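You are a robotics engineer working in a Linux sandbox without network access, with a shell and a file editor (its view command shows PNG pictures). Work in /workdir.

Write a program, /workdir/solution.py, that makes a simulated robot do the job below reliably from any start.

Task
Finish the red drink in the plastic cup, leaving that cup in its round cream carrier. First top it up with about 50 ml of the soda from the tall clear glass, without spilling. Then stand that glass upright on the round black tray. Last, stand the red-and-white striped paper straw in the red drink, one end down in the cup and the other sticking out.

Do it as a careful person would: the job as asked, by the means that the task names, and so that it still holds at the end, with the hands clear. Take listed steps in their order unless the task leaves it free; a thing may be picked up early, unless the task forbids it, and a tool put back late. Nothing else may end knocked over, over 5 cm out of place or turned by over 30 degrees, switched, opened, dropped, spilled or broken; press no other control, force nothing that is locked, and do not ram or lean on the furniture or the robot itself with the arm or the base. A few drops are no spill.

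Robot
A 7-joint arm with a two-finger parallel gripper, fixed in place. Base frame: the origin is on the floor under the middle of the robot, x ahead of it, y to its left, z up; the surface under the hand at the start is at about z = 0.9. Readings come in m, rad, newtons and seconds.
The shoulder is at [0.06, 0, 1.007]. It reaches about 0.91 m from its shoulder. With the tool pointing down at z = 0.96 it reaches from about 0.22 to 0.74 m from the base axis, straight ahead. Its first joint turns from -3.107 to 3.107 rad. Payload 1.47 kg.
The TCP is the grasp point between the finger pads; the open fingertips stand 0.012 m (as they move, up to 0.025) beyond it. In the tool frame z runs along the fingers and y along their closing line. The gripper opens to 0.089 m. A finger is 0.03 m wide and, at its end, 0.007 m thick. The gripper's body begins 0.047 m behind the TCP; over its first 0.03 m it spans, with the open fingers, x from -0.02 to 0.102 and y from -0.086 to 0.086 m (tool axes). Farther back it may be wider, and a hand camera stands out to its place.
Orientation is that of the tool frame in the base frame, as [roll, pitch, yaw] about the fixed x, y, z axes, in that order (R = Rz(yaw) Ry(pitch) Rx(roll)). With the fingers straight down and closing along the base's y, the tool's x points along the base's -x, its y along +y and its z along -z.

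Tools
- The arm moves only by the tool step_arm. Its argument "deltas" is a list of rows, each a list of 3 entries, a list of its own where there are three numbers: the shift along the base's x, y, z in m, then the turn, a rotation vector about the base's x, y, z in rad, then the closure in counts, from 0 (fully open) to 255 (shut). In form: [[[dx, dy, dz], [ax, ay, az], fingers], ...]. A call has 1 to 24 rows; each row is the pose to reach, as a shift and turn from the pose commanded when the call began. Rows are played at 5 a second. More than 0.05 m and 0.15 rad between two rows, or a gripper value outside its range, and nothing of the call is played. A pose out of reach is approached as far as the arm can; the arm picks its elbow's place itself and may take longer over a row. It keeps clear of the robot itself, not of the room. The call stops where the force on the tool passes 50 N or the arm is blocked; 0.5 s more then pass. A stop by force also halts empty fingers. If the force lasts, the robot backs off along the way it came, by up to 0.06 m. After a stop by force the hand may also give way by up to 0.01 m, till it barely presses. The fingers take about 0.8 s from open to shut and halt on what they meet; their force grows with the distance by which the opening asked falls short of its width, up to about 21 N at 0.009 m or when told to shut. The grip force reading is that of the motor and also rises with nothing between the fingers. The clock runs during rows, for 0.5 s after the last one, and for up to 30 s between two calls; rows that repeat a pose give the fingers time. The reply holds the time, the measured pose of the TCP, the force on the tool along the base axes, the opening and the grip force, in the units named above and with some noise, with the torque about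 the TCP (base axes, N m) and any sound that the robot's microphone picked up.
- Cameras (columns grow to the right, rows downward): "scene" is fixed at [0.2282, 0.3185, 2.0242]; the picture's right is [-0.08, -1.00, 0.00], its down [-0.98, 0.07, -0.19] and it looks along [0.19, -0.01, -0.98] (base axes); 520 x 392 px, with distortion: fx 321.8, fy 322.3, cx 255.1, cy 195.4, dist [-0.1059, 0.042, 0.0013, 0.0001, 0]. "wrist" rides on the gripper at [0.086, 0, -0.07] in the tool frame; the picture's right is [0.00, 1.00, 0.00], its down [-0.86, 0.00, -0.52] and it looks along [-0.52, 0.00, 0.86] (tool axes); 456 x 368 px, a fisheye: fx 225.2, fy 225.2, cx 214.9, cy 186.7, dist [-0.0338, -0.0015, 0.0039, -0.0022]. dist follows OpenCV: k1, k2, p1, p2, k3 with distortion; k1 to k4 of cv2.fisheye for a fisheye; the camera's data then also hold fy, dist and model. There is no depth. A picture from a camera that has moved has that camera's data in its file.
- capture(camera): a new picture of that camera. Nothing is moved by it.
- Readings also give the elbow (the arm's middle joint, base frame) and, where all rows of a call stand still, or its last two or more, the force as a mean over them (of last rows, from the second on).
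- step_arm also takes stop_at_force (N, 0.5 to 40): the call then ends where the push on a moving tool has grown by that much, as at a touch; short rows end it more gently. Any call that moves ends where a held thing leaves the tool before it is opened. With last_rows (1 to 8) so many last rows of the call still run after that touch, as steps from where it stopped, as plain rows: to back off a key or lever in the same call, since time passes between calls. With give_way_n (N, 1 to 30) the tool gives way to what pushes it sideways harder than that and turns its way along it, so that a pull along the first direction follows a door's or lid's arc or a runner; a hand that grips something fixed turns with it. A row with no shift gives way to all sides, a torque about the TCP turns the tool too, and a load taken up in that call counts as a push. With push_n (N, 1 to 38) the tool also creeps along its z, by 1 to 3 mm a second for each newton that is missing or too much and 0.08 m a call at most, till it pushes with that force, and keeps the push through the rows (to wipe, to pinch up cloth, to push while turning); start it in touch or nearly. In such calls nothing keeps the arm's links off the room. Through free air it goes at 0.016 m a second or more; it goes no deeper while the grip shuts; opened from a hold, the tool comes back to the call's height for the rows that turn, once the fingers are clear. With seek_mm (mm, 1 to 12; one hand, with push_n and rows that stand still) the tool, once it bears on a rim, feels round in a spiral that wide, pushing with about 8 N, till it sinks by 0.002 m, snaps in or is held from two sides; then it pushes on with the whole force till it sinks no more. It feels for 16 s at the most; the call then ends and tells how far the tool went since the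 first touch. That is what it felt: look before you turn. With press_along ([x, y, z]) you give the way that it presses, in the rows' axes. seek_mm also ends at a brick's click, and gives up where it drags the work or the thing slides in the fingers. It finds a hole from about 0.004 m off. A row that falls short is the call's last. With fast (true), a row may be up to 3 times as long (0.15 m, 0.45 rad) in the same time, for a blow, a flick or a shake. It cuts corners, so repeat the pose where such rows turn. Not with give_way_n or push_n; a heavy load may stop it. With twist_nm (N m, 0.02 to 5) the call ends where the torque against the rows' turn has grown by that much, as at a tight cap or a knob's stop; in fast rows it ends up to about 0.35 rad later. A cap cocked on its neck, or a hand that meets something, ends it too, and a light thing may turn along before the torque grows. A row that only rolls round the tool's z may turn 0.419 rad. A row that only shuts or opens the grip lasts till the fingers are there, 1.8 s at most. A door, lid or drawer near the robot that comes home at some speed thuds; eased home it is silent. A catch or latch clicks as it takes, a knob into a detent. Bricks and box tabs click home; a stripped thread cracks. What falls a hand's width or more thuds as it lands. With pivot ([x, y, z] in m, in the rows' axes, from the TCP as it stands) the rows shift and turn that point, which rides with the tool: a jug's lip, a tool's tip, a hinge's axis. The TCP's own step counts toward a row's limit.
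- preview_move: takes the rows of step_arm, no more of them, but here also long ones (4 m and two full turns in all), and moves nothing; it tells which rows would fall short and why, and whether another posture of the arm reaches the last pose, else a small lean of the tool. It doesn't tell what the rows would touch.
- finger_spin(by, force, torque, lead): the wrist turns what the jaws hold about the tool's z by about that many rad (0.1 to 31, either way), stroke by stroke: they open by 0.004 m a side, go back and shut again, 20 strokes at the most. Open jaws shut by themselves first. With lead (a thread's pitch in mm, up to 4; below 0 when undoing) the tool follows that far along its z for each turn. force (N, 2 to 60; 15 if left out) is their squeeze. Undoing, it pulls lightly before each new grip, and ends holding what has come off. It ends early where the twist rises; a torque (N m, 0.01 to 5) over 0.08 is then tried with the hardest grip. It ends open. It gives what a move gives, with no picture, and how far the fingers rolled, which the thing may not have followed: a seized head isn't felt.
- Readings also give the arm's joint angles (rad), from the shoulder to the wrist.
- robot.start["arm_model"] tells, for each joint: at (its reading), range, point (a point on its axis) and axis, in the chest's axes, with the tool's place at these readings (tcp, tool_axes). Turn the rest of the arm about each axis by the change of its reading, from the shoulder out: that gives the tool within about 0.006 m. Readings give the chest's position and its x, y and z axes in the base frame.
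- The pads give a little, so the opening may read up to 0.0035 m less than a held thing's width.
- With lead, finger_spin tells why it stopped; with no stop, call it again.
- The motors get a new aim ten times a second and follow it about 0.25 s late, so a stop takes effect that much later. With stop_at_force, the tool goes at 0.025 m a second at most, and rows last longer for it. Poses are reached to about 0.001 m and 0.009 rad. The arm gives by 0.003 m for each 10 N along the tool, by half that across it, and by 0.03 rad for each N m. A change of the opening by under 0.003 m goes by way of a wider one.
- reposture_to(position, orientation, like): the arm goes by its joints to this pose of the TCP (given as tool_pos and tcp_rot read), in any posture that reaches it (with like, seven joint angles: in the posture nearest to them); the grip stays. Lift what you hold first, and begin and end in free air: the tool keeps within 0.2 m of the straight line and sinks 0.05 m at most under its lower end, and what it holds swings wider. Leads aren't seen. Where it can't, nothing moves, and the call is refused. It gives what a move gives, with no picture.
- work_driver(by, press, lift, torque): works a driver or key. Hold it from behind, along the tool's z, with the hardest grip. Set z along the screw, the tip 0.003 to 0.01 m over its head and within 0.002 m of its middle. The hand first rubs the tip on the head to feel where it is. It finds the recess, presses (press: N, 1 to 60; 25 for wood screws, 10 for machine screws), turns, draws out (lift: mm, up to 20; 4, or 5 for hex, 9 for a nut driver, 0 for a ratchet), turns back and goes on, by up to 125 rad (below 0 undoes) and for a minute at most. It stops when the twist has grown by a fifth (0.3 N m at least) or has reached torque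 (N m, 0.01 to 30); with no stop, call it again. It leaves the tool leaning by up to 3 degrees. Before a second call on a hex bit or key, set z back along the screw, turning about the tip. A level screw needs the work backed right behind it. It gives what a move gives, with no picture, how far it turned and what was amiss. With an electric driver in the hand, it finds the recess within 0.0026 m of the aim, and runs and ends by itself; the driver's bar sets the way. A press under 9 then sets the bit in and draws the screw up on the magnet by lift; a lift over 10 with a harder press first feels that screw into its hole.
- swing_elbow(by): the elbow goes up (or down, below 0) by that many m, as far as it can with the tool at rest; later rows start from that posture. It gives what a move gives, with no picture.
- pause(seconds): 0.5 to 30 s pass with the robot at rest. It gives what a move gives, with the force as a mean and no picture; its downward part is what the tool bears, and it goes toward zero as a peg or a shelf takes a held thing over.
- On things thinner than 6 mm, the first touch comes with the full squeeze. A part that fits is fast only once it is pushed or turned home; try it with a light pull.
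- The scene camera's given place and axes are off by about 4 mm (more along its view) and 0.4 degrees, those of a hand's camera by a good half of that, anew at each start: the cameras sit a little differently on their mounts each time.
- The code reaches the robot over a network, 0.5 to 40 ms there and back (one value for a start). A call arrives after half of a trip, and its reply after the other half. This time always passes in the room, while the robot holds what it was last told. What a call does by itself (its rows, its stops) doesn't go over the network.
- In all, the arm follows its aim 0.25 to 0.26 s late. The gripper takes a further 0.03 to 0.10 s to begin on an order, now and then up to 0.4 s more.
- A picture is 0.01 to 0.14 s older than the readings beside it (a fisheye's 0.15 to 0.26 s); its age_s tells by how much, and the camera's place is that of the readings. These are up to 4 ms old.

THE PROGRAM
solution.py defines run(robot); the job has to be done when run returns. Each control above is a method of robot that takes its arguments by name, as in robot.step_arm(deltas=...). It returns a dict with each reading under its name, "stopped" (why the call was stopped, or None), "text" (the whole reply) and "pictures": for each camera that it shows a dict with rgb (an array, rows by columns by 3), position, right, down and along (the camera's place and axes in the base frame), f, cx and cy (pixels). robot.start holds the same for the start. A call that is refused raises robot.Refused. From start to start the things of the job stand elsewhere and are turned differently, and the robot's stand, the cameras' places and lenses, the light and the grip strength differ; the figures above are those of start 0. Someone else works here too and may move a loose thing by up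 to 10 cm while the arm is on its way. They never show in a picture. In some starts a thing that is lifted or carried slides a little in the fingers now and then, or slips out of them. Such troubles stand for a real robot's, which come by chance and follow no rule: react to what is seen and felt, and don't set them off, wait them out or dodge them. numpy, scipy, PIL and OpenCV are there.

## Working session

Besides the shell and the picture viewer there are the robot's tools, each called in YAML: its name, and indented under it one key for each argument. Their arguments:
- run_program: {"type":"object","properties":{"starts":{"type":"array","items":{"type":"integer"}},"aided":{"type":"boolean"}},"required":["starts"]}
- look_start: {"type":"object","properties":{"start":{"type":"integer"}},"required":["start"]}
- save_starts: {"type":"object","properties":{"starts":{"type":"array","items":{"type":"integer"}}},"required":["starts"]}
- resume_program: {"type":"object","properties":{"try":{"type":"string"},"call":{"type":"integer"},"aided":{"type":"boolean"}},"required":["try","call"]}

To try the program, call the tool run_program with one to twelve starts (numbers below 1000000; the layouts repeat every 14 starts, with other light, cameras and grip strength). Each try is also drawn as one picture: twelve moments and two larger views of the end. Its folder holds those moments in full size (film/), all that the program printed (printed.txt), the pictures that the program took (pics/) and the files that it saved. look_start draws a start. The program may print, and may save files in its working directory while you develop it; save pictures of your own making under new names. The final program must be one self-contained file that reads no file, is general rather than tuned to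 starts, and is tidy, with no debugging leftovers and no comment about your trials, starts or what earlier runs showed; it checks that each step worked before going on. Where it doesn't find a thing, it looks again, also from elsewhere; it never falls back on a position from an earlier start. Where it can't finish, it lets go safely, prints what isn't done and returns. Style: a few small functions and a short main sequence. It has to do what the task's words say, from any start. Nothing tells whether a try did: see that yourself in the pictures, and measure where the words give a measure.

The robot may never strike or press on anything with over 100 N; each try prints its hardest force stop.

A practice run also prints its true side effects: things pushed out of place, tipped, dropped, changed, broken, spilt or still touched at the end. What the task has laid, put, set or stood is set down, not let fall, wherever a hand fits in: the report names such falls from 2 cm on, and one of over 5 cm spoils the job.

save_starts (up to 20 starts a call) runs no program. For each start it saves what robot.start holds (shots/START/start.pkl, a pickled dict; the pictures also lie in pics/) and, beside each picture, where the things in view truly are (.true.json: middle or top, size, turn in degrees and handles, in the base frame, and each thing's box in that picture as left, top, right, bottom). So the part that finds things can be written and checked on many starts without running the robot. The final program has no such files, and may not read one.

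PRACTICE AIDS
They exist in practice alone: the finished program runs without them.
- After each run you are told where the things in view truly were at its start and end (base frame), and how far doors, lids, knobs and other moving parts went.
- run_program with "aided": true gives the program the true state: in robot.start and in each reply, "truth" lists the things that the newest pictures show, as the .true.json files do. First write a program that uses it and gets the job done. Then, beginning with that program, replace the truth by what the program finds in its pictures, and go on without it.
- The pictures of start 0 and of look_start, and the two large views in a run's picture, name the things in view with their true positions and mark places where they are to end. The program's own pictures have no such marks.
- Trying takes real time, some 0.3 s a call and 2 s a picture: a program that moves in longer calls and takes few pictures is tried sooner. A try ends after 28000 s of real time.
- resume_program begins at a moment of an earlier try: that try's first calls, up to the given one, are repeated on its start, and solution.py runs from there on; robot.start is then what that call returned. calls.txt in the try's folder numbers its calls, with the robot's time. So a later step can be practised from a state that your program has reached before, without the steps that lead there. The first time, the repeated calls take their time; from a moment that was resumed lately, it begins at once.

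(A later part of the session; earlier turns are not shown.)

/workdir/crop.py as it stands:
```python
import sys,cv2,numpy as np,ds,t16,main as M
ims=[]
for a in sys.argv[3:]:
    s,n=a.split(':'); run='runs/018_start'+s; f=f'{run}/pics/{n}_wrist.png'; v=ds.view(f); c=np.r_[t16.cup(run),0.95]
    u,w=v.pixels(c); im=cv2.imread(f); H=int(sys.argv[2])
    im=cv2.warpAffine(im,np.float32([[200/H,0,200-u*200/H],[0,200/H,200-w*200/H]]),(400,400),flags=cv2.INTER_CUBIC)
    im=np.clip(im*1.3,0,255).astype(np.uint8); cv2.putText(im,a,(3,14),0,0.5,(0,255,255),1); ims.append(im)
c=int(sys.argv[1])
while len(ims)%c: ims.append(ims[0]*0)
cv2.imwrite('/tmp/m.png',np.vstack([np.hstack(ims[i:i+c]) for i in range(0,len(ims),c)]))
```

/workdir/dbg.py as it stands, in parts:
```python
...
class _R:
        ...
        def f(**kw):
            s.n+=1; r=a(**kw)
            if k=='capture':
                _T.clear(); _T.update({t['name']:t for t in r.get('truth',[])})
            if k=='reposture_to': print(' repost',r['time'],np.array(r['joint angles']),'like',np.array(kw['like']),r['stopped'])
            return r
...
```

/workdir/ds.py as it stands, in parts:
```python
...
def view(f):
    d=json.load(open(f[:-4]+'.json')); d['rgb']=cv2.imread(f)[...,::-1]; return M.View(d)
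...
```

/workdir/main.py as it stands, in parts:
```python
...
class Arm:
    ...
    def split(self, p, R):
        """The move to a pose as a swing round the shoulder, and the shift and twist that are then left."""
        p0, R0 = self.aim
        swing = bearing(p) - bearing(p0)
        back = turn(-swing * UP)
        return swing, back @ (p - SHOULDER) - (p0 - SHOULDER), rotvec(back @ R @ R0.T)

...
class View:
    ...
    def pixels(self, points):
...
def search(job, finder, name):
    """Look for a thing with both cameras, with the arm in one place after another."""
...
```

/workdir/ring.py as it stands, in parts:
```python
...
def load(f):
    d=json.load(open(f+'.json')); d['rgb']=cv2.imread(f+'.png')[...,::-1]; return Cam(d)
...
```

```bash
cd /workdir && sed -n 60,215p runs/018_start102/calls.txt | cut -c1-220
```

```text
60 207.2 s pause
61 207.2 s capture
62 210.9 s step_arm
63 217.4 s pause
64 218.4 s pause
65 218.4 s capture
66 222.0 s step_arm
67 228.5 s pause
68 229.5 s pause
69 229.5 s capture
70 233.3 s step_arm
71 239.8 s pause
72 240.8 s pause
73 240.8 s capture
74 245.0 s step_arm
75 251.5 s pause
76 252.5 s pause
77 252.5 s capture
78 256.3 s step_arm
79 262.8 s pause
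80 263.8 s pause
81 263.8 s capture
82 267.6 s step_arm
83 274.1 s pause
84 275.1 s pause
85 275.1 s capture
86 279.1 s step_arm
87 285.6 s pause
88 286.6 s pause
89 286.6 s capture
90 290.6 s step_arm
91 297.1 s pause
92 317.6 s pause
93 348.1 s pause
94 378.6 s pause
95 409.1 s pause
96 410.1 s pause
97 410.1 s capture
98 412.8 s step_arm
99 419.3 s pause
100 449.8 s pause
101 480.4 s pause
102 510.9 s pause
103 516.2 s step_arm
104 517.5 s step_arm
105 518.5 s pause
106 518.5 s capture
107 549.9 s pause
108 580.4 s pause
109 581.4 s pause
110 581.4 s capture
111 585.3 s step_arm
112 586.3 s pause
113 586.3 s capture
114 590.9 s step_arm
115 591.9 s pause
116 591.9 s capture
117 596.5 s step_arm
118 597.5 s pause
119 597.5 s capture
120 599.2 s step_arm
121 600.2 s pause
122 600.2 s capture
123 604.6 s step_arm
124 605.6 s pause
125 605.6 s capture
126 610.4 s step_arm
127 611.4 s pause
128 611.4 s capture
129 615.7 s step_arm
130 616.7 s pause
131 616.7 s capture
132 621.4 s step_arm
133 622.4 s pause
134 622.4 s capture
135 624.1 s pause
136 624.1 s capture
137 625.8 s step_arm
138 630.0 s step_arm
139 631.3 s step_arm
140 634.6 s step_arm
141 635.6 s pause
142 635.6 s capture
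143 639.6 s step_arm
144 642.0 s reposture_to
145 643.5 s step_arm
146 644.5 s pause
147 644.5 s capture
148 648.9 s reposture_to
149 649.6 s step_arm
150 650.6 s pause
151 650.6 s capture
152 653.1 s step_arm
153 656.6 s reposture_to
154 657.4 s step_arm
155 660.7 s step_arm
156 661.7 s pause
157 661.7 s capture
158 662.7 s step_arm
159 668.0 s step_arm
160 672.2 s step_arm
161 672.9 s step_arm
162 674.2 s step_arm
163 676.2 s step_arm
164 677.2 s pause
165 677.2 s capture
166 678.9 s step_arm
167 681.2 s step_arm
168 683.7 s step_arm
169 684.7 s pause
170 684.7 s capture
171 690.1 s step_arm
172 691.1 s pause
173 691.1 s capture
174 696.7 s step_arm
175 697.5 s step_arm
176 698.5 s pause
177 698.5 s capture
178 702.1 s step_arm
179 707.3 s step_arm
180 711.4 s step_arm
181 712.7 s step_arm
182 714.8 s step_arm
183 717.5 s step_arm
184 719.0 s step_arm
185 721.2 s step_arm
186 722.9 s step_arm
187 723.9 s pause
188 723.9 s capture
189 725.6 s step_arm
190 726.6 s step_arm
191 727.5 s step_arm
192 729.3 s reposture_to
193 730.0 s step_arm
194 731.0 s pause
195 731.0 s capture
196 732.5 s step_arm
197 733.9 s reposture_to
198 734.6 s step_arm
199 736.3 s step_arm
200 737.3 s pause
201 737.3 s capture
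202 739.1 s step_arm
203 740.8 s reposture_to
204 741.5 s step_arm
205 742.5 s pause
206 742.5 s capture
207 746.1 s step_arm
208 747.1 s pause
209 747.1 s capture
210 749.5 s step_arm
211 751.8 s reposture_to
212 752.5 s step_arm
213 755.8 s step_arm
214 756.8 s pause
215 756.8 s capture
```

```bash
cd /workdir && ls runs/018_start102/pics | grep png | tr '\n' ' '; python3 - <<'E'
import re,glob
for s in ['102','100','108','101']:
    run='runs/018_start'+s
    calls=[l.split() for l in open(run+'/calls.txt') if re.match(r'\d+ ',l)]
    caps=[(int(l[0]),float(l[1])) for l in calls if l[3]=='capture']
    fs=sorted((f for f in glob.glob(run+'/pics/*.png') if '/000_' not in f),key=lambda f:int(f.split('/')[-1].split('_')[0]))
    print('\n',s,[(f.split('/')[-1][:-4],c) for f,c in zip(fs,caps) if 570<c[1]<800])
E
```

```text
000_scene.png 000_wrist.png 002_scene.png 007_wrist.png 012_wrist.png 018_wrist.png 021_wrist.png 025_wrist.png 028_wrist.png 031_wrist.png 036_wrist.png 040_wrist.png 045_wrist.png 049_wrist.png 053_wrist.png 064_wrist.png 067_wrist.png 071_wrist.png 076_wrist.png 081_wrist.png 086_wrist.png 090_wrist.png 095_wrist.png 1000_wrist.png 1004_scene.png 1006_wrist.png 100_wrist.png 1010_scene.png 1012_wrist.png 1016_scene.png 1018_wrist.png 1022_scene.png 1024_wrist.png 104_wrist.png 109_wrist.png 122_wrist.png 134_wrist.png 140_scene.png 143_wrist.png 146_wrist.png 149_wrist.png 152_wrist.png 155_wrist.png 158_wrist.png 162_wrist.png 165_wrist.png 167_scene.png 173_wrist.png 178_wrist.png 182_wrist.png 189_wrist.png 197_wrist.png 202_wrist.png 205_wrist.png 210_wrist.png 221_wrist.png 228_wrist.png 235_wrist.png 240_wrist.png 243_wrist.png 249_wrist.png 252_wrist.png 261_wrist.png 274_wrist.png 278_scene.png 280_wrist.png 284_scene.png 286_wrist.png 290_scene.png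 292_wrist.png 296_scene.png 298_wrist.png 302_scene.png 304_wrist.png 308_scene.png 310_wrist.png 316_wrist.png 320_scene.png 322_wrist.png 326_scene.png 328_wrist.png 332_scene.png 334_wrist.png 338_scene.png 340_wrist.png 344_scene.png 346_wrist.png 350_scene.png 352_wrist.png 358_wrist.png 362_scene.png 364_wrist.png 368_scene.png 370_wrist.png 374_scene.png 376_wrist.png 380_scene.png 382_wrist.png 386_scene.png 388_wrist.png 392_scene.png 394_wrist.png 400_wrist.png 404_scene.png 406_wrist.png 410_scene.png 412_wrist.png 416_scene.png 418_wrist.png 422_scene.png 424_wrist.png 428_scene.png 430_wrist.png 434_scene.png 436_wrist.png 442_wrist.png 446_scene.png 448_wrist.png 452_scene.png 454_wrist.png 458_scene.png 460_wrist.png 464_scene.png 466_wrist.png 470_scene.png 472_wrist.png 476_scene.png 478_wrist.png 484_wrist.png 488_scene.png 490_wrist.png 494_scene.png 496_wrist.png 500_scene.png 502_wrist.png 506_scene.png 508_wrist.png 512_scene.png 514_wrist.png 518_scene.png 520_wrist.png 526_wrist.png 530_scene.png 532_wrist.png 536_scene.png 538_wrist.png 542_scene.png 544_wrist.png 548_scene.png 550_wrist.png 554_scene.png 556_wrist.png 560_scene.png 562_wrist.png 568_wrist.png 572_scene.png 574_wrist.png 578_scene.png 580_wrist.png 584_scene.png 586_wrist.png 590_scene.png 592_wrist.png 596_scene.png 598_wrist.png 602_scene.png 604_wrist.png 610_wrist.png 614_scene.png 616_wrist.png 620_scene.png 622_wrist.png 626_scene.png 628_wrist.png 632_scene.png 634_wrist.png 638_scene.png 640_wrist.png 644_scene.png 646_wrist.png 652_wrist.png 656_scene.png 658_wrist.png 662_scene.png 664_wrist.png 668_scene.png 670_wrist.png 674_scene.png 676_wrist.png 680_scene.png 682_wrist.png 686_scene.png 688_wrist.png 694_wrist.png 698_scene.png 700_wrist.png 704_scene.png 706_wrist.png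 710_scene.png 712_wrist.png 716_scene.png 718_wrist.png 722_scene.png 724_wrist.png 728_scene.png 730_wrist.png 736_wrist.png 740_scene.png 742_wrist.png 746_scene.png 748_wrist.png 752_scene.png 754_wrist.png 758_scene.png 760_wrist.png 764_scene.png 766_wrist.png 770_scene.png 772_wrist.png 778_wrist.png 782_scene.png 784_wrist.png 788_scene.png 790_wrist.png 794_scene.png 796_wrist.png 800_scene.png 802_wrist.png 806_scene.png 808_wrist.png 812_scene.png 814_wrist.png 820_wrist.png 824_scene.png 826_wrist.png 830_scene.png 832_wrist.png 836_scene.png 838_wrist.png 842_scene.png 844_wrist.png 848_scene.png 850_wrist.png 854_scene.png 856_wrist.png 862_wrist.png 866_scene.png 868_wrist.png 872_scene.png 874_wrist.png 878_scene.png 880_wrist.png 884_scene.png 886_wrist.png 890_scene.png 892_wrist.png 896_scene.png 898_wrist.png 904_wrist.png 908_scene.png 910_wrist.png 914_scene.png 916_wrist.png 920_scene.png 922_wrist.png 926_scene.png 928_wrist.png 932_scene.png 934_wrist.png 938_scene.png 940_wrist.png 946_wrist.png 950_scene.png 952_wrist.png 956_scene.png 958_wrist.png 962_scene.png 964_wrist.png 968_scene.png 970_wrist.png 974_scene.png 976_wrist.png 980_scene.png 982_wrist.png 988_wrist.png 992_scene.png 994_wrist.png 998_scene.png 
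 102 [('140_scene', (110, 581.4)), ('143_wrist', (113, 586.3)), ('146_wrist', (116, 591.9)), ('149_wrist', (119, 597.5)), ('152_wrist', (122, 600.2)), ('155_wrist', (125, 605.6)), ('158_wrist', (128, 611.4)), ('162_wrist', (131, 616.7)), ('165_wrist', (134, 622.4)), ('167_scene', (136, 624.1)), ('173_wrist', (142, 635.6)), ('178_wrist', (147, 644.5)), ('182_wrist', (151, 650.6)), ('189_wrist', (157, 661.7)), ('197_wrist', (165, 677.2)), ('202_wrist', (170, 684.7)), ('205_wrist', (173, 691.1)), ('210_wrist', (177, 698.5)), ('221_wrist', (188, 723.9)), ('228_wrist', (195, 731.0)), ('235_wrist', (201, 737.3)), ('240_wrist', (206, 742.5)), ('243_wrist', (209, 747.1)), ('249_wrist', (215, 756.8)), ('252_wrist', (218, 759.9)), ('261_wrist', (226, 776.0))]

 100 [('141_scene', (111, 587.8)), ('144_wrist', (114, 592.7)), ('147_wrist', (117, 598.1)), ('150_wrist', (120, 603.5)), ('153_wrist', (123, 608.6)), ('156_wrist', (126, 611.2)), ('159_wrist', (129, 616.2)), ('163_wrist', (132, 621.4)), ('166_wrist', (135, 626.5)), ('169_wrist', (138, 631.9)), ('171_scene', (140, 633.8)), ('177_wrist', (146, 645.2)), ('182_wrist', (151, 653.2)), ('186_wrist', (155, 658.5)), ('192_wrist', (160, 667.9)), ('200_wrist', (168, 683.6)), ('209_wrist', (177, 696.6)), ('215_wrist', (183, 702.7)), ('221_wrist', (188, 708.1)), ('224_wrist', (191, 711.4)), ('229_wrist', (196, 720.8)), ('237_wrist', (204, 736.3)), ('245_wrist', (211, 746.7)), ('251_wrist', (217, 752.9)), ('256_wrist', (222, 758.6)), ('259_wrist', (225, 762.2)), ('264_wrist', (230, 771.7)), ('273_wrist', (238, 787.5)), ('278_wrist', (243, 796.1))]

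 108 [('133_scene', (104, 585.3)), ('136_wrist', (107, 590.1)), ('139_wrist', (110, 595.6)), ('142_wrist', (113, 601.0)), ('145_wrist', (116, 606.5)), ('148_wrist', (119, 609.2)), ('151_wrist', (122, 614.7)), ('155_wrist', (125, 620.3)), ('158_wrist', (128, 625.9)), ('160_scene', (130, 627.8)), ('166_wrist', (136, 639.7)), ('171_wrist', (141, 647.3)), ('175_wrist', (145, 653.3)), ('182_wrist', (151, 664.9)), ('190_wrist', (159, 680.4)), ('198_wrist', (167, 693.0)), ('205_wrist', (173, 699.1)), ('210_wrist', (178, 707.0)), ('213_wrist', (181, 710.2)), ('219_wrist', (187, 721.3)), ('228_wrist', (195, 735.9)), ('242_wrist', (209, 765.7)), ('248_wrist', (215, 772.0)), ('254_wrist', (220, 777.2)), ('260_wrist', (226, 786.8))]

 101 [('144_wrist', (113, 622.3)), ('149_scene', (117, 685.2)), ('152_wrist', (120, 690.2)), ('155_wrist', (123, 696.1)), ('158_wrist', (126, 701.6)), ('161_wrist', (129, 707.3)), ('164_wrist', (132, 713.0)), ('167_wrist', (135, 717.9)), ('171_wrist', (138, 722.5)), ('174_wrist', (141, 727.2)), ('176_scene', (143, 729.2)), ('182_wrist', (149, 740.8)), ('187_wrist', (154, 750.8)), ('191_wrist', (158, 755.9)), ('197_wrist', (164, 766.7)), ('206_wrist', (172, 782.3)), ('211_wrist', (177, 793.7))]
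```

```bash
cd /workdir && python3 crop.py 4 70 102:178 102:210 102:221 102:228 108:171 108:242 108:248 108:300 100:182 100:221 100:224 100:229
```

```text
(no output)
```

View /tmp/m.png

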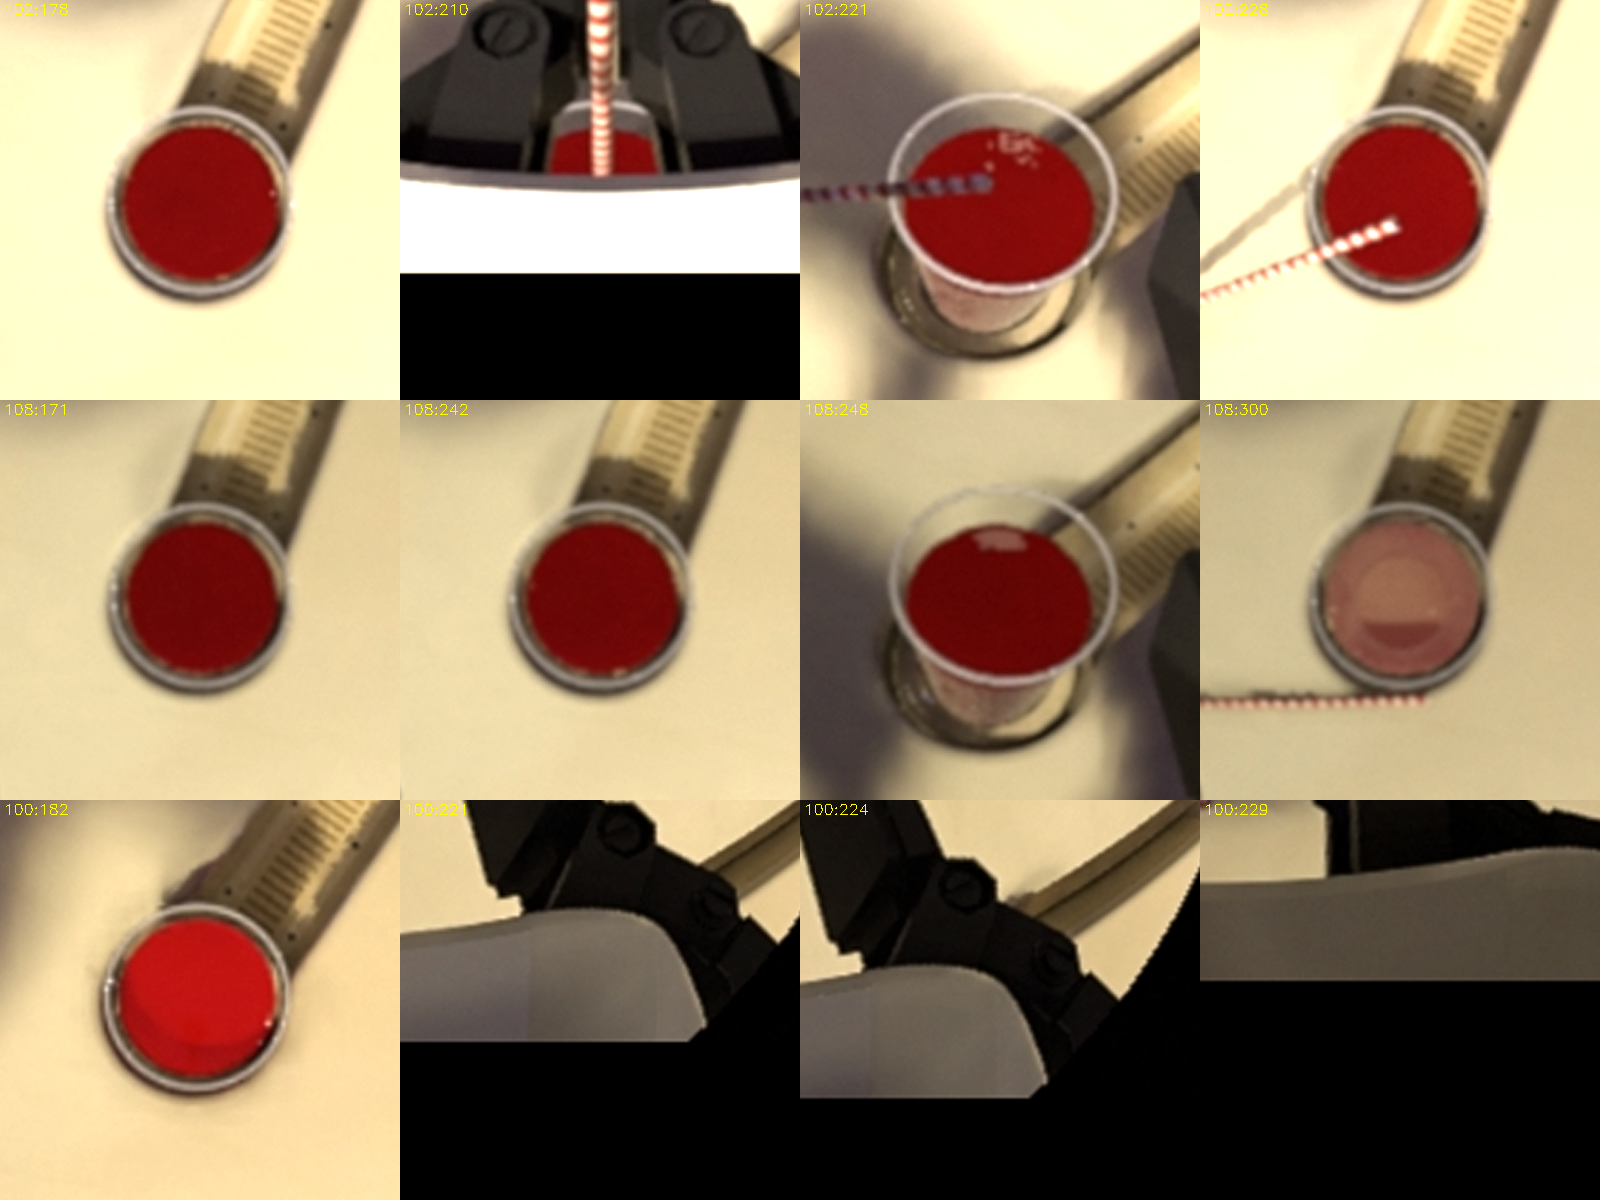

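```bash
cd /workdir && python3 - <<'E'
import glob,json,numpy as np,ds,t16,cv2,re
ims=[]
for s in range(100,112):
    run='runs/018_start%d'%s; c=np.r_[t16.cup(run),0.94]
    fs=sorted((f for f in glob.glob(run+'/pics/*wrist.png') if '/000_' not in f),key=lambda f:int(f.split('/')[-1].split('_')[0]))
    got=None
    for f in fs[25:]:
        j=json.load(open(f[:-4]+'.json')); v=ds.view(f)
        d=np.linalg.norm(c-v.position); al=v.axes[2]
        if d<0.3 and abs(np.degrees(np.arcsin(-al[2]))-49)<3 and abs(v.axes[0][2])<0.05 and np.linalg.norm((c-v.position)[:2])<0.2: got=f;break
    if not got: print(s,'none'); continue
    u,w=v.pixels(c); H=0.075*v.focal[0]/d
    im=cv2.warpAffine(cv2.imread(got),np.float32([[200/H,0,200-u*200/H],[0,200/H,200-w*200/H]]),(400,400),flags=cv2.INTER_CUBIC)
    cv2.putText(im,f'{s} {got[-13:-10]}',(3,14),0,0.5,(255,0,0),1); ims.append(im)
while len(ims)%4: ims.append(ims[0]*0)
cv2.imwrite('/tmp/m.png',np.vstack([np.hstack(ims[i:i+4]) for i in range(0,len(ims),4)]))
E
```

```text
(no output)
```

View /tmp/m.png

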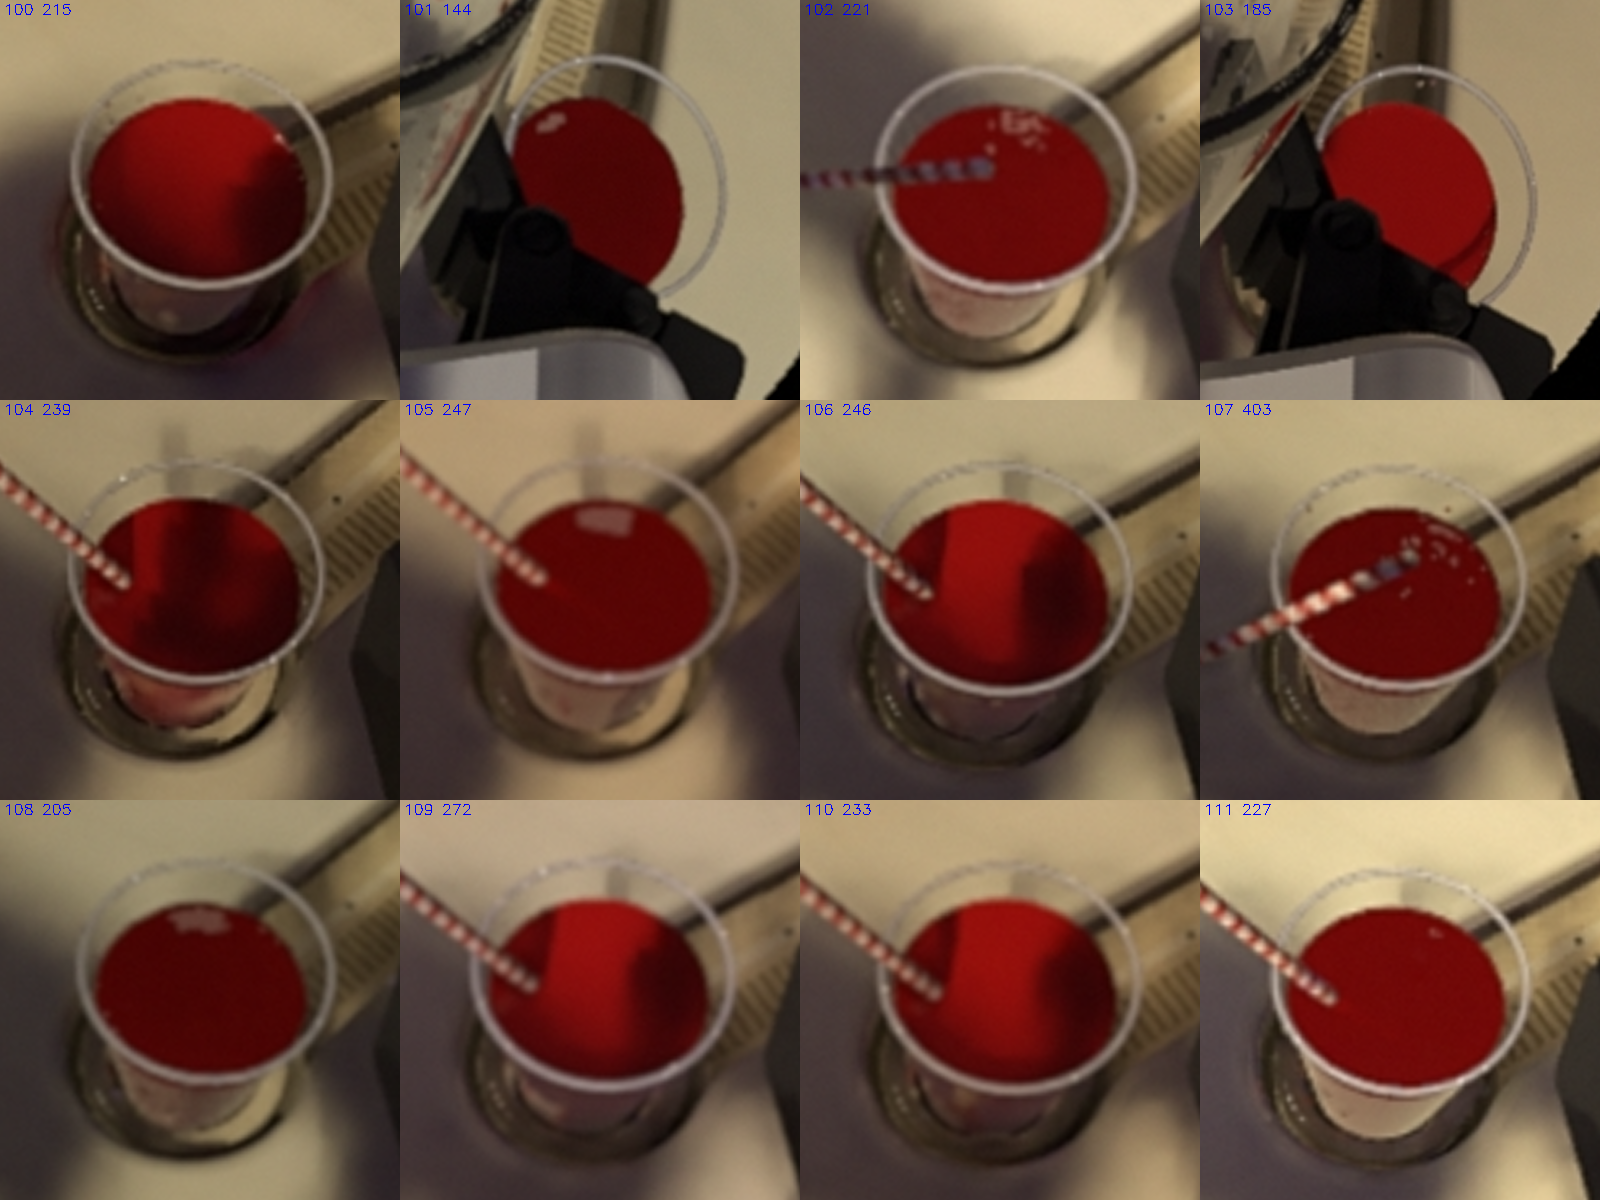

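```bash
cd /workdir && cat > t22.py <<'E'
import glob,sys,ds,numpy as np,main as M,re,t16,cv2
rows=[]
for s in sys.argv[1:]:
    run='runs/018_start'+s; c=np.r_[t16.cup(run),0.945]
    calls=[l.split() for l in open(run+'/calls.txt') if re.match(r'\d+ ',l)]
    caps=[(int(l[0]),float(l[1])) for l in calls if l[3]=='capture']
    fs=sorted((f for f in glob.glob(run+'/pics/*.png') if '/000_' not in f),key=lambda f:int(f.split('/')[-1].split('_')[0]))
    L=list(zip(fs,caps)); ks=[k for k,(f,(n,t)) in enumerate(L) if 'scene' in f and t>100]; k0=ks[0]; ims=[]
    for f,(n,t) in L[k0-3:]:
        if 'scene' in f: continue
        v=ds.view(f); u,w=v.pixels(c); d=np.linalg.norm(c-v.position)
        if (np.hypot(u-215,w-187)>235 or not(0<u<456 and 0<w<330)): continue
        H=0.06*v.focal[0]/d
        im=cv2.warpAffine(cv2.imread(f),np.float32([[70/H,0,70-u*70/H],[0,70/H,70-w*70/H]]),(140,140),flags=cv2.INTER_CUBIC)
        b=im[50:90,50:90].astype(float).mean((0,1))
        if b[2]<1.25*b[1]+5: continue
        cv2.putText(im,f'{s} #{n} {t:.0f}',(3,14),0,0.45,(255,0,0),1); ims.append(im)
    ims=ims[:13]
    while len(ims)<13: ims.append(ims[0]*0)
    rows.append(np.hstack(ims))
cv2.imwrite('/tmp/m.png',np.vstack(rows))
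E
python3 t22.py 100 103 104 105 106 109 110 111 102 108
```

```text
(no output)
```

View /tmp/m.png

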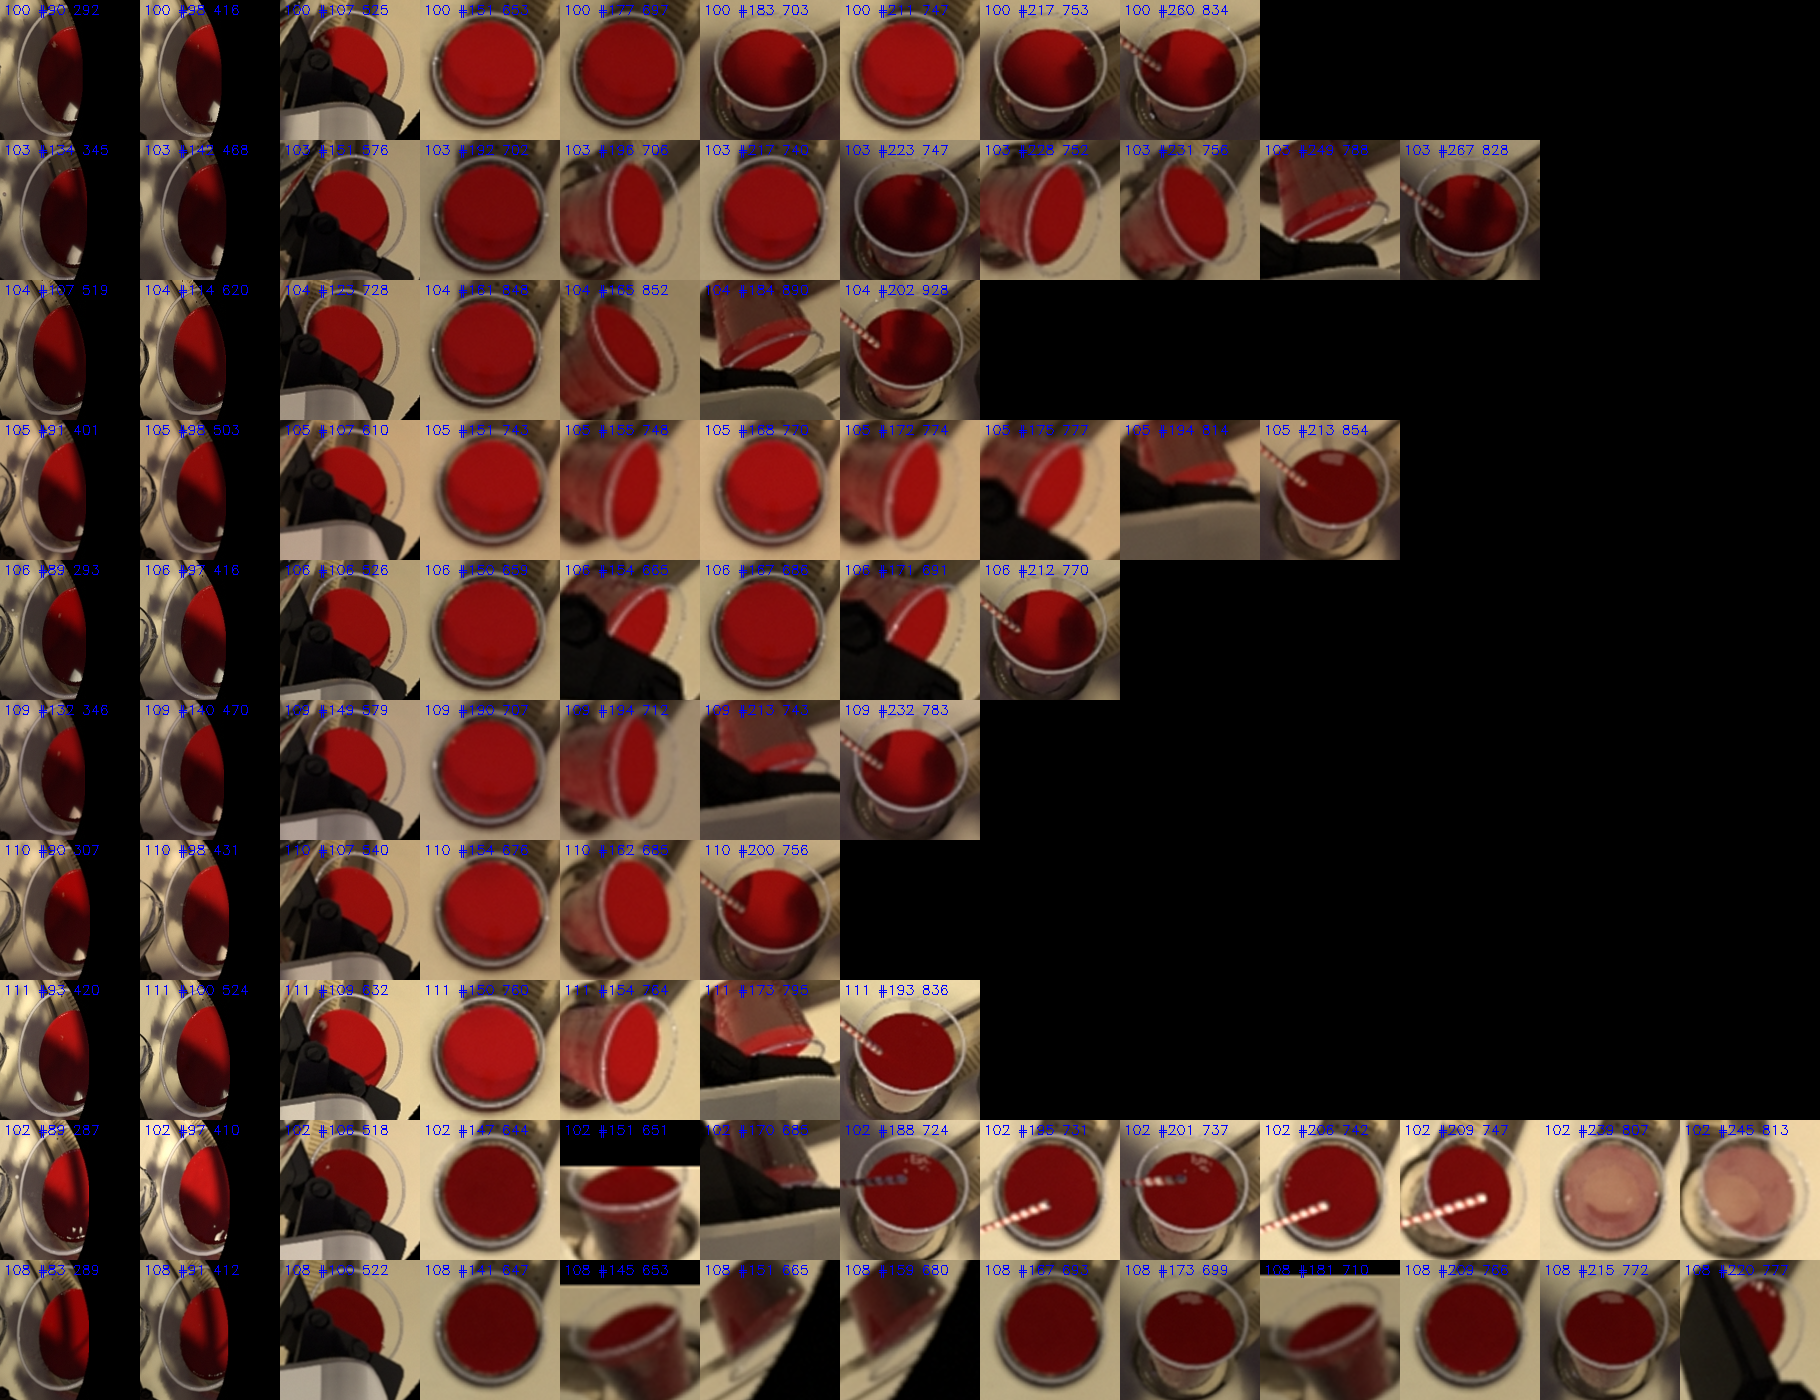

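```bash
cd /workdir && ls runs/014_start13 runs/010_start3; ls runs/014_start13/pics | head -8; cat shots/0/pics/*scene*.true.json | python3 -c "
import json,sys
d=json.load(sys.stdin)
for t in (d if isinstance(d,list) else d.get('things',d)): print(t)"; cat t16.py; grep -n "weigh\|tilt_on\|!play" runs/014_start13/log.txt | cut -c1-170 | head -60
```

```text
runs/010_start3:
calls.txt
film
film.png
log.txt
pics
printed.txt
solution.py

runs/014_start13:
calls.txt
film
film.png
log.txt
pics
printed.txt
solution.py
000_scene.json
000_scene.png
000_wrist.json
000_wrist.png
002_scene.json
002_scene.png
007_wrist.json
007_wrist.png
{'name': 'tall glass', 'centre': [0.546, 0.437, 0.975], 'size': [0.064, 0.062, 0.15], 'yaw': -32.0, 'tilt': 0, 'foot_top_z': [0.9, 1.05], 'box': [201, 151, 225, 180]}
{'name': 'red cup', 'centre': [0.709, 0.204, 0.911], 'size': [0.088, 0.085, 0.106], 'yaw': -44.0, 'tilt': 0, 'foot_top_z': [0.858, 0.964], 'box': [265, 106, 291, 137]}
{'name': 'tray', 'top': [0.235, 0.618, 0.905], 'size': [0.243, 0.243], 'yaw': 147.0}
{'name': 'paper straw', 'centre': [0.443, 0.25, 0.903], 'size': [0.197, 0.006, 0.006], 'yaw': 166.0, 'tilt': 0, 'foot_top_z': [0.9, 0.906], 'box': [266, 170, 275, 224]}
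import glob,sys,ds,numpy as np,main as M,re
def pics(run): return sorted(glob.glob(run+'/pics/*_wrist.png'),key=lambda f:int(f.split('/')[-1].split('_')[0]))
def cup(run):
    return {'100':[.674,.168],'101':[.709,.133],'102':[.545,-.408],'103':[.545,-.408],'104':[.744,.097],'105':[.744,.097],'106':[.709,.133],'107':[.709,.133],'108':[.545,-.458],'109':[.708,.134],'110':[.709,.133],'111':[.709,.133]}[run[-3:]]
if __name__=='__main__':
  for run in sorted(glob.glob('runs/018_*')):
    c=np.r_[cup(run),0]; out=[]
    for f in pics(run)[20:75]:
        v=ds.view(f); p,R=ds.tool(v); h=R[:,0]+R[:,2]; h=np.arctan2(h[1],h[0])
        if abs(p[2]-1.17)<0.004 and M.apart(p+0.05*M.level(h),c)<0.03:
            r=M.find_cup(v,c); out.append(f"{f[-13:-10]}:"+('None' if r is None else str(((r-c)[:2]*1000).round(0))))
    print(run,*out)
26:    weigh 1 3.990
29:    weigh 120 4.008
35:    weigh 6 4.060
36: look#50 194.0 tilt_on/update wrist p[0.6335, 0.1673, 1.019] q[-0.1  0.3 -0.   2.   1.6  1.3 -1.3] w0.0612 glass[0.631, 0.176, 1.015]t54 straw[0.389, 0.255, 0.903]t0
38:    weigh 6 3.970
39: look#54 205.9 tilt_on/update wrist p[0.6327, 0.1672, 1.0216] q[-0.1  0.3 -0.   2.   1.6  1.3 -1.3] w0.0612 glass[0.63, 0.176, 1.018]t57 straw[0.389, 0.255, 0.903]t0
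41:    weigh 6 4.150
42: look#58 217.6 tilt_on/update wrist p[0.6321, 0.1682, 1.0237] q[-0.1  0.3 -0.   2.   1.6  1.3 -1.2] w0.0612 glass[0.63, 0.176, 1.02]t59 straw[0.389, 0.255, 0.903]t0
44:    weigh 6 4.070
45: look#62 229.5 tilt_on/update wrist p[0.6321, 0.1677, 1.0269] q[-0.1  0.3 -0.   2.   1.6  1.4 -1.2] w0.0612 glass[0.63, 0.176, 1.023]t62 straw[0.389, 0.255, 0.903]t0
47:    weigh 6 3.980
48: look#66 242.1 tilt_on/update wrist p[0.6322, 0.1682, 1.0294] q[-0.1  0.3 -0.   2.   1.6  1.4 -1.1] w0.0612 glass[0.63, 0.177, 1.026]t65 straw[0.389, 0.255, 0.903]t0
50:    weigh 6 4.090
51: look#70 253.6 tilt_on/update wrist p[0.6327, 0.168, 1.0279] q[-0.1  0.3 -0.   2.   1.6  1.4 -1.1] w0.0612 glass[0.63, 0.177, 1.025]t67 straw[0.389, 0.255, 0.903]t0
53:    weigh 6 4.000
54: look#74 265.7 tilt_on/update wrist p[0.632, 0.1685, 1.0257] q[-0.1  0.3 -0.   2.   1.6  1.4 -1.1] w0.0612 glass[0.629, 0.177, 1.023]t70 straw[0.389, 0.255, 0.903]t0
56:    weigh 6 4.020
57: look#78 277.3 tilt_on/update wrist p[0.632, 0.1683, 1.0237] q[-0.1  0.3 -0.   2.   1.6  1.4 -1. ] w0.0612 glass[0.629, 0.177, 1.021]t72 straw[0.389, 0.255, 0.903]t0
59:    weigh 6 4.060
60: look#82 289.4 tilt_on/update wrist p[0.6328, 0.167, 1.0217] q[-0.1  0.4 -0.   2.   1.6  1.4 -1. ] w0.0612 glass[0.63, 0.176, 1.02]t75 straw[0.389, 0.255, 0.903]t0
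62:    weigh 6 3.720
63:    weigh 20 3.670
64:    weigh 90 3.687
65: look#90 414.0 tilt_on/update wrist p[0.6331, 0.168, 1.0197] q[-0.1  0.4 -0.   2.   1.6  1.4 -1. ] w0.0612 glass[0.63, 0.177, 1.018]t77 straw[0.389, 0.255, 0.903]t0
67:    weigh 90 3.587
68: look#97 516.8 tilt_on/update wrist p[0.6336, 0.1672, 1.0171] q[-0.1  0.4  0.   2.   1.7  1.4 -1. ] w0.0612 glass[0.631, 0.176, 1.016]t79 straw[0.389, 0.255, 0.903]t0
70:    weigh 90 3.543
73:    weigh 60 3.540
83: !play 713.7 set_glass_down/touch_down stopped in row 18: the force on the tool changed by as much as was asked; the commanded pose now lies on the row's line, as far 
97: !play 751.7 take_straw/touch_down stopped in row 19: the force on the tool changed by as much as was asked; the commanded pose now lies on the row's line, as far alon
```

View /workdir/runs/018_start102/film.png

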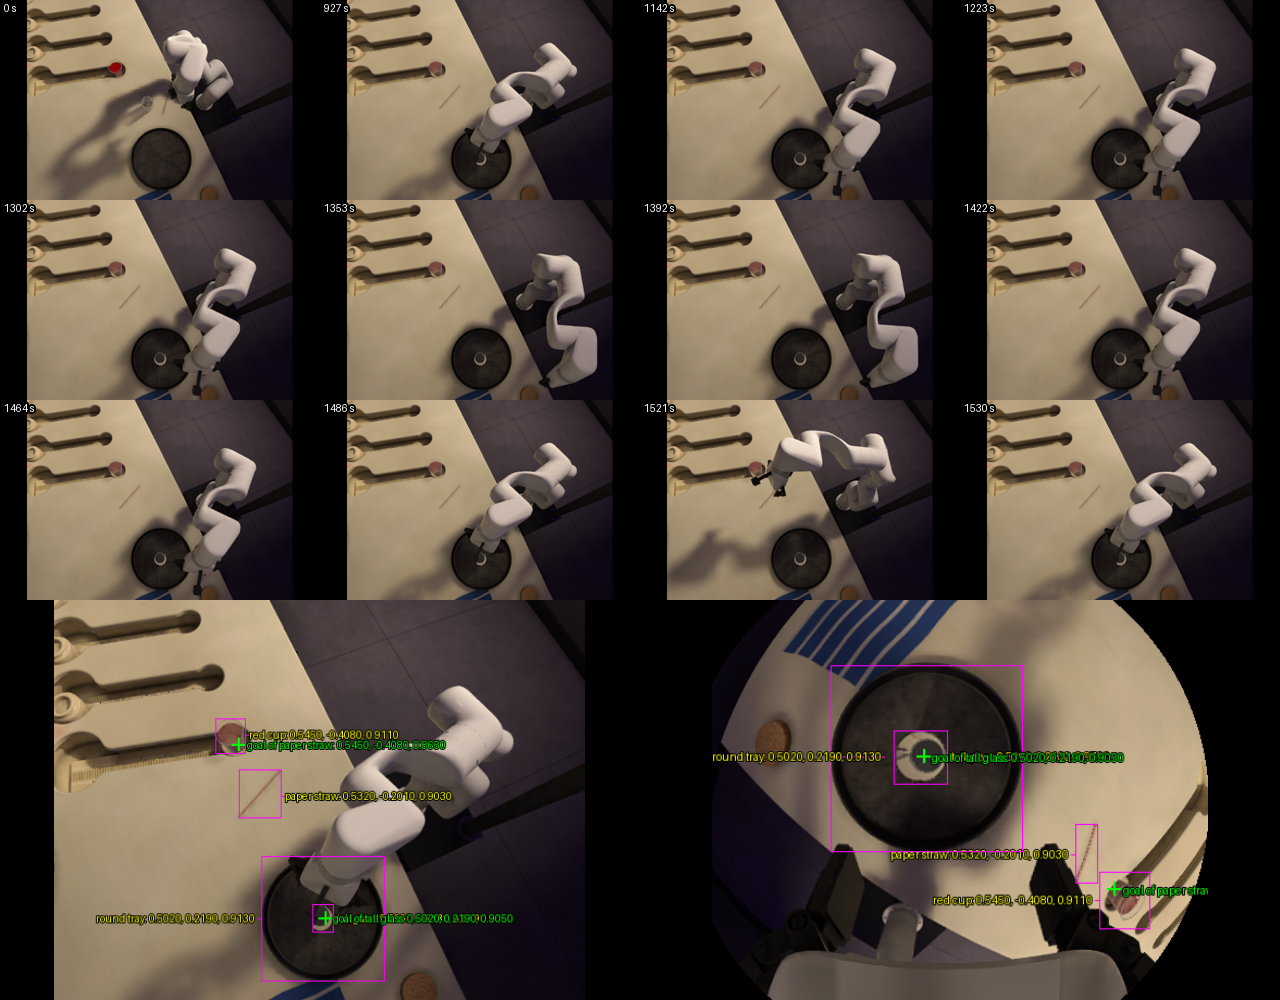

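```bash
cd /workdir && cat > t23.py <<'E'
import glob,sys,ds,numpy as np,main as M,re,cv2,json,os
def cupof(run):
    m=re.search(r'find_cup -> \[([^\]]*)\]',''.join(l for l in open(run+'/log.txt') if 'find_cup -> [' in l).split('\n',1)[-1] or '')
    return np.array([float(x) for x in m.group(1).split()])[:2] if m else np.array([.545,-.408])
rows=[]
N=int(sys.argv[1])
for run in sys.argv[2:]:
    run='runs/'+run; c=np.r_[cupof(run),0.945]
    fs=sorted((f for f in glob.glob(run+'/pics/*wrist.png') if '/000_' not in f),key=lambda f:int(f.split('/')[-1].split('_')[0]))
    ims=[]
    for f in fs[::-1]:
        v=ds.view(f); u,w=v.pixels(c); d=np.linalg.norm(c-v.position)
        if d>0.36 or (v.position[2]-c[2])/d<0.6 or (np.hypot(u-215,w-187)>150): continue
        H=0.06*v.focal[0]/d
        im=cv2.warpAffine(cv2.imread(f),np.float32([[60/H,0,60-u*60/H],[0,60/H,60-w*60/H]]),(120,120),flags=cv2.INTER_CUBIC)
        b=im[45:75,45:75].astype(float).mean((0,1))
        if b[2]<1.25*b[1]+5: continue
        cv2.putText(im,f'{run[5:8]}_{run[14:]} {f.split("/")[-1][:-10]}',(3,14),0,0.45,(255,0,0),1); ims.append(im)
    ims=ims[::-1]
    if len(ims)>N: ims=[ims[int(round(i))] for i in np.linspace(0,len(ims)-1,N)]
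    while len(ims)<N: ims.append(np.zeros((120,120,3),np.uint8))
    rows.append(np.hstack(ims))
if N<8:
    if len(rows)%2: rows.append(rows[0]*0)
    rows=[np.hstack(rows[i:i+2]) for i in range(0,len(rows),2)]
cv2.imwrite('/tmp/m.png',np.vstack(rows))
E
python3 t23.py 6 $(ls runs | grep "^014\|^010\|^009\|^011\|^012\|^013"); cp /tmp/m.png /tmp/m1.png; python3 t23.py 14 019_start102 020_start102 015_start0 015_start3 015_start13 017_start1 017_start3 016_start1
```

```text
Traceback (most recent call last):
  File "/workdir/t23.py", line 8, in <module>
    run='runs/'+run; c=np.r_[cupof(run),0.945]
                             ~~~~~^^^^^
  File "/workdir/t23.py", line 3, in cupof
    m=re.search(r'find_cup -> \[([^\]]*)\]',''.join(l for l in open(run+'/log.txt') if 'find_cup -> [' in l).split('\n',1)[-1] or '')
                                                               ~~~~^^^^^^^^^^^^^^^^
FileNotFoundError: [Errno 2] No such file or directory: 'runs/009_start0/log.txt'
```

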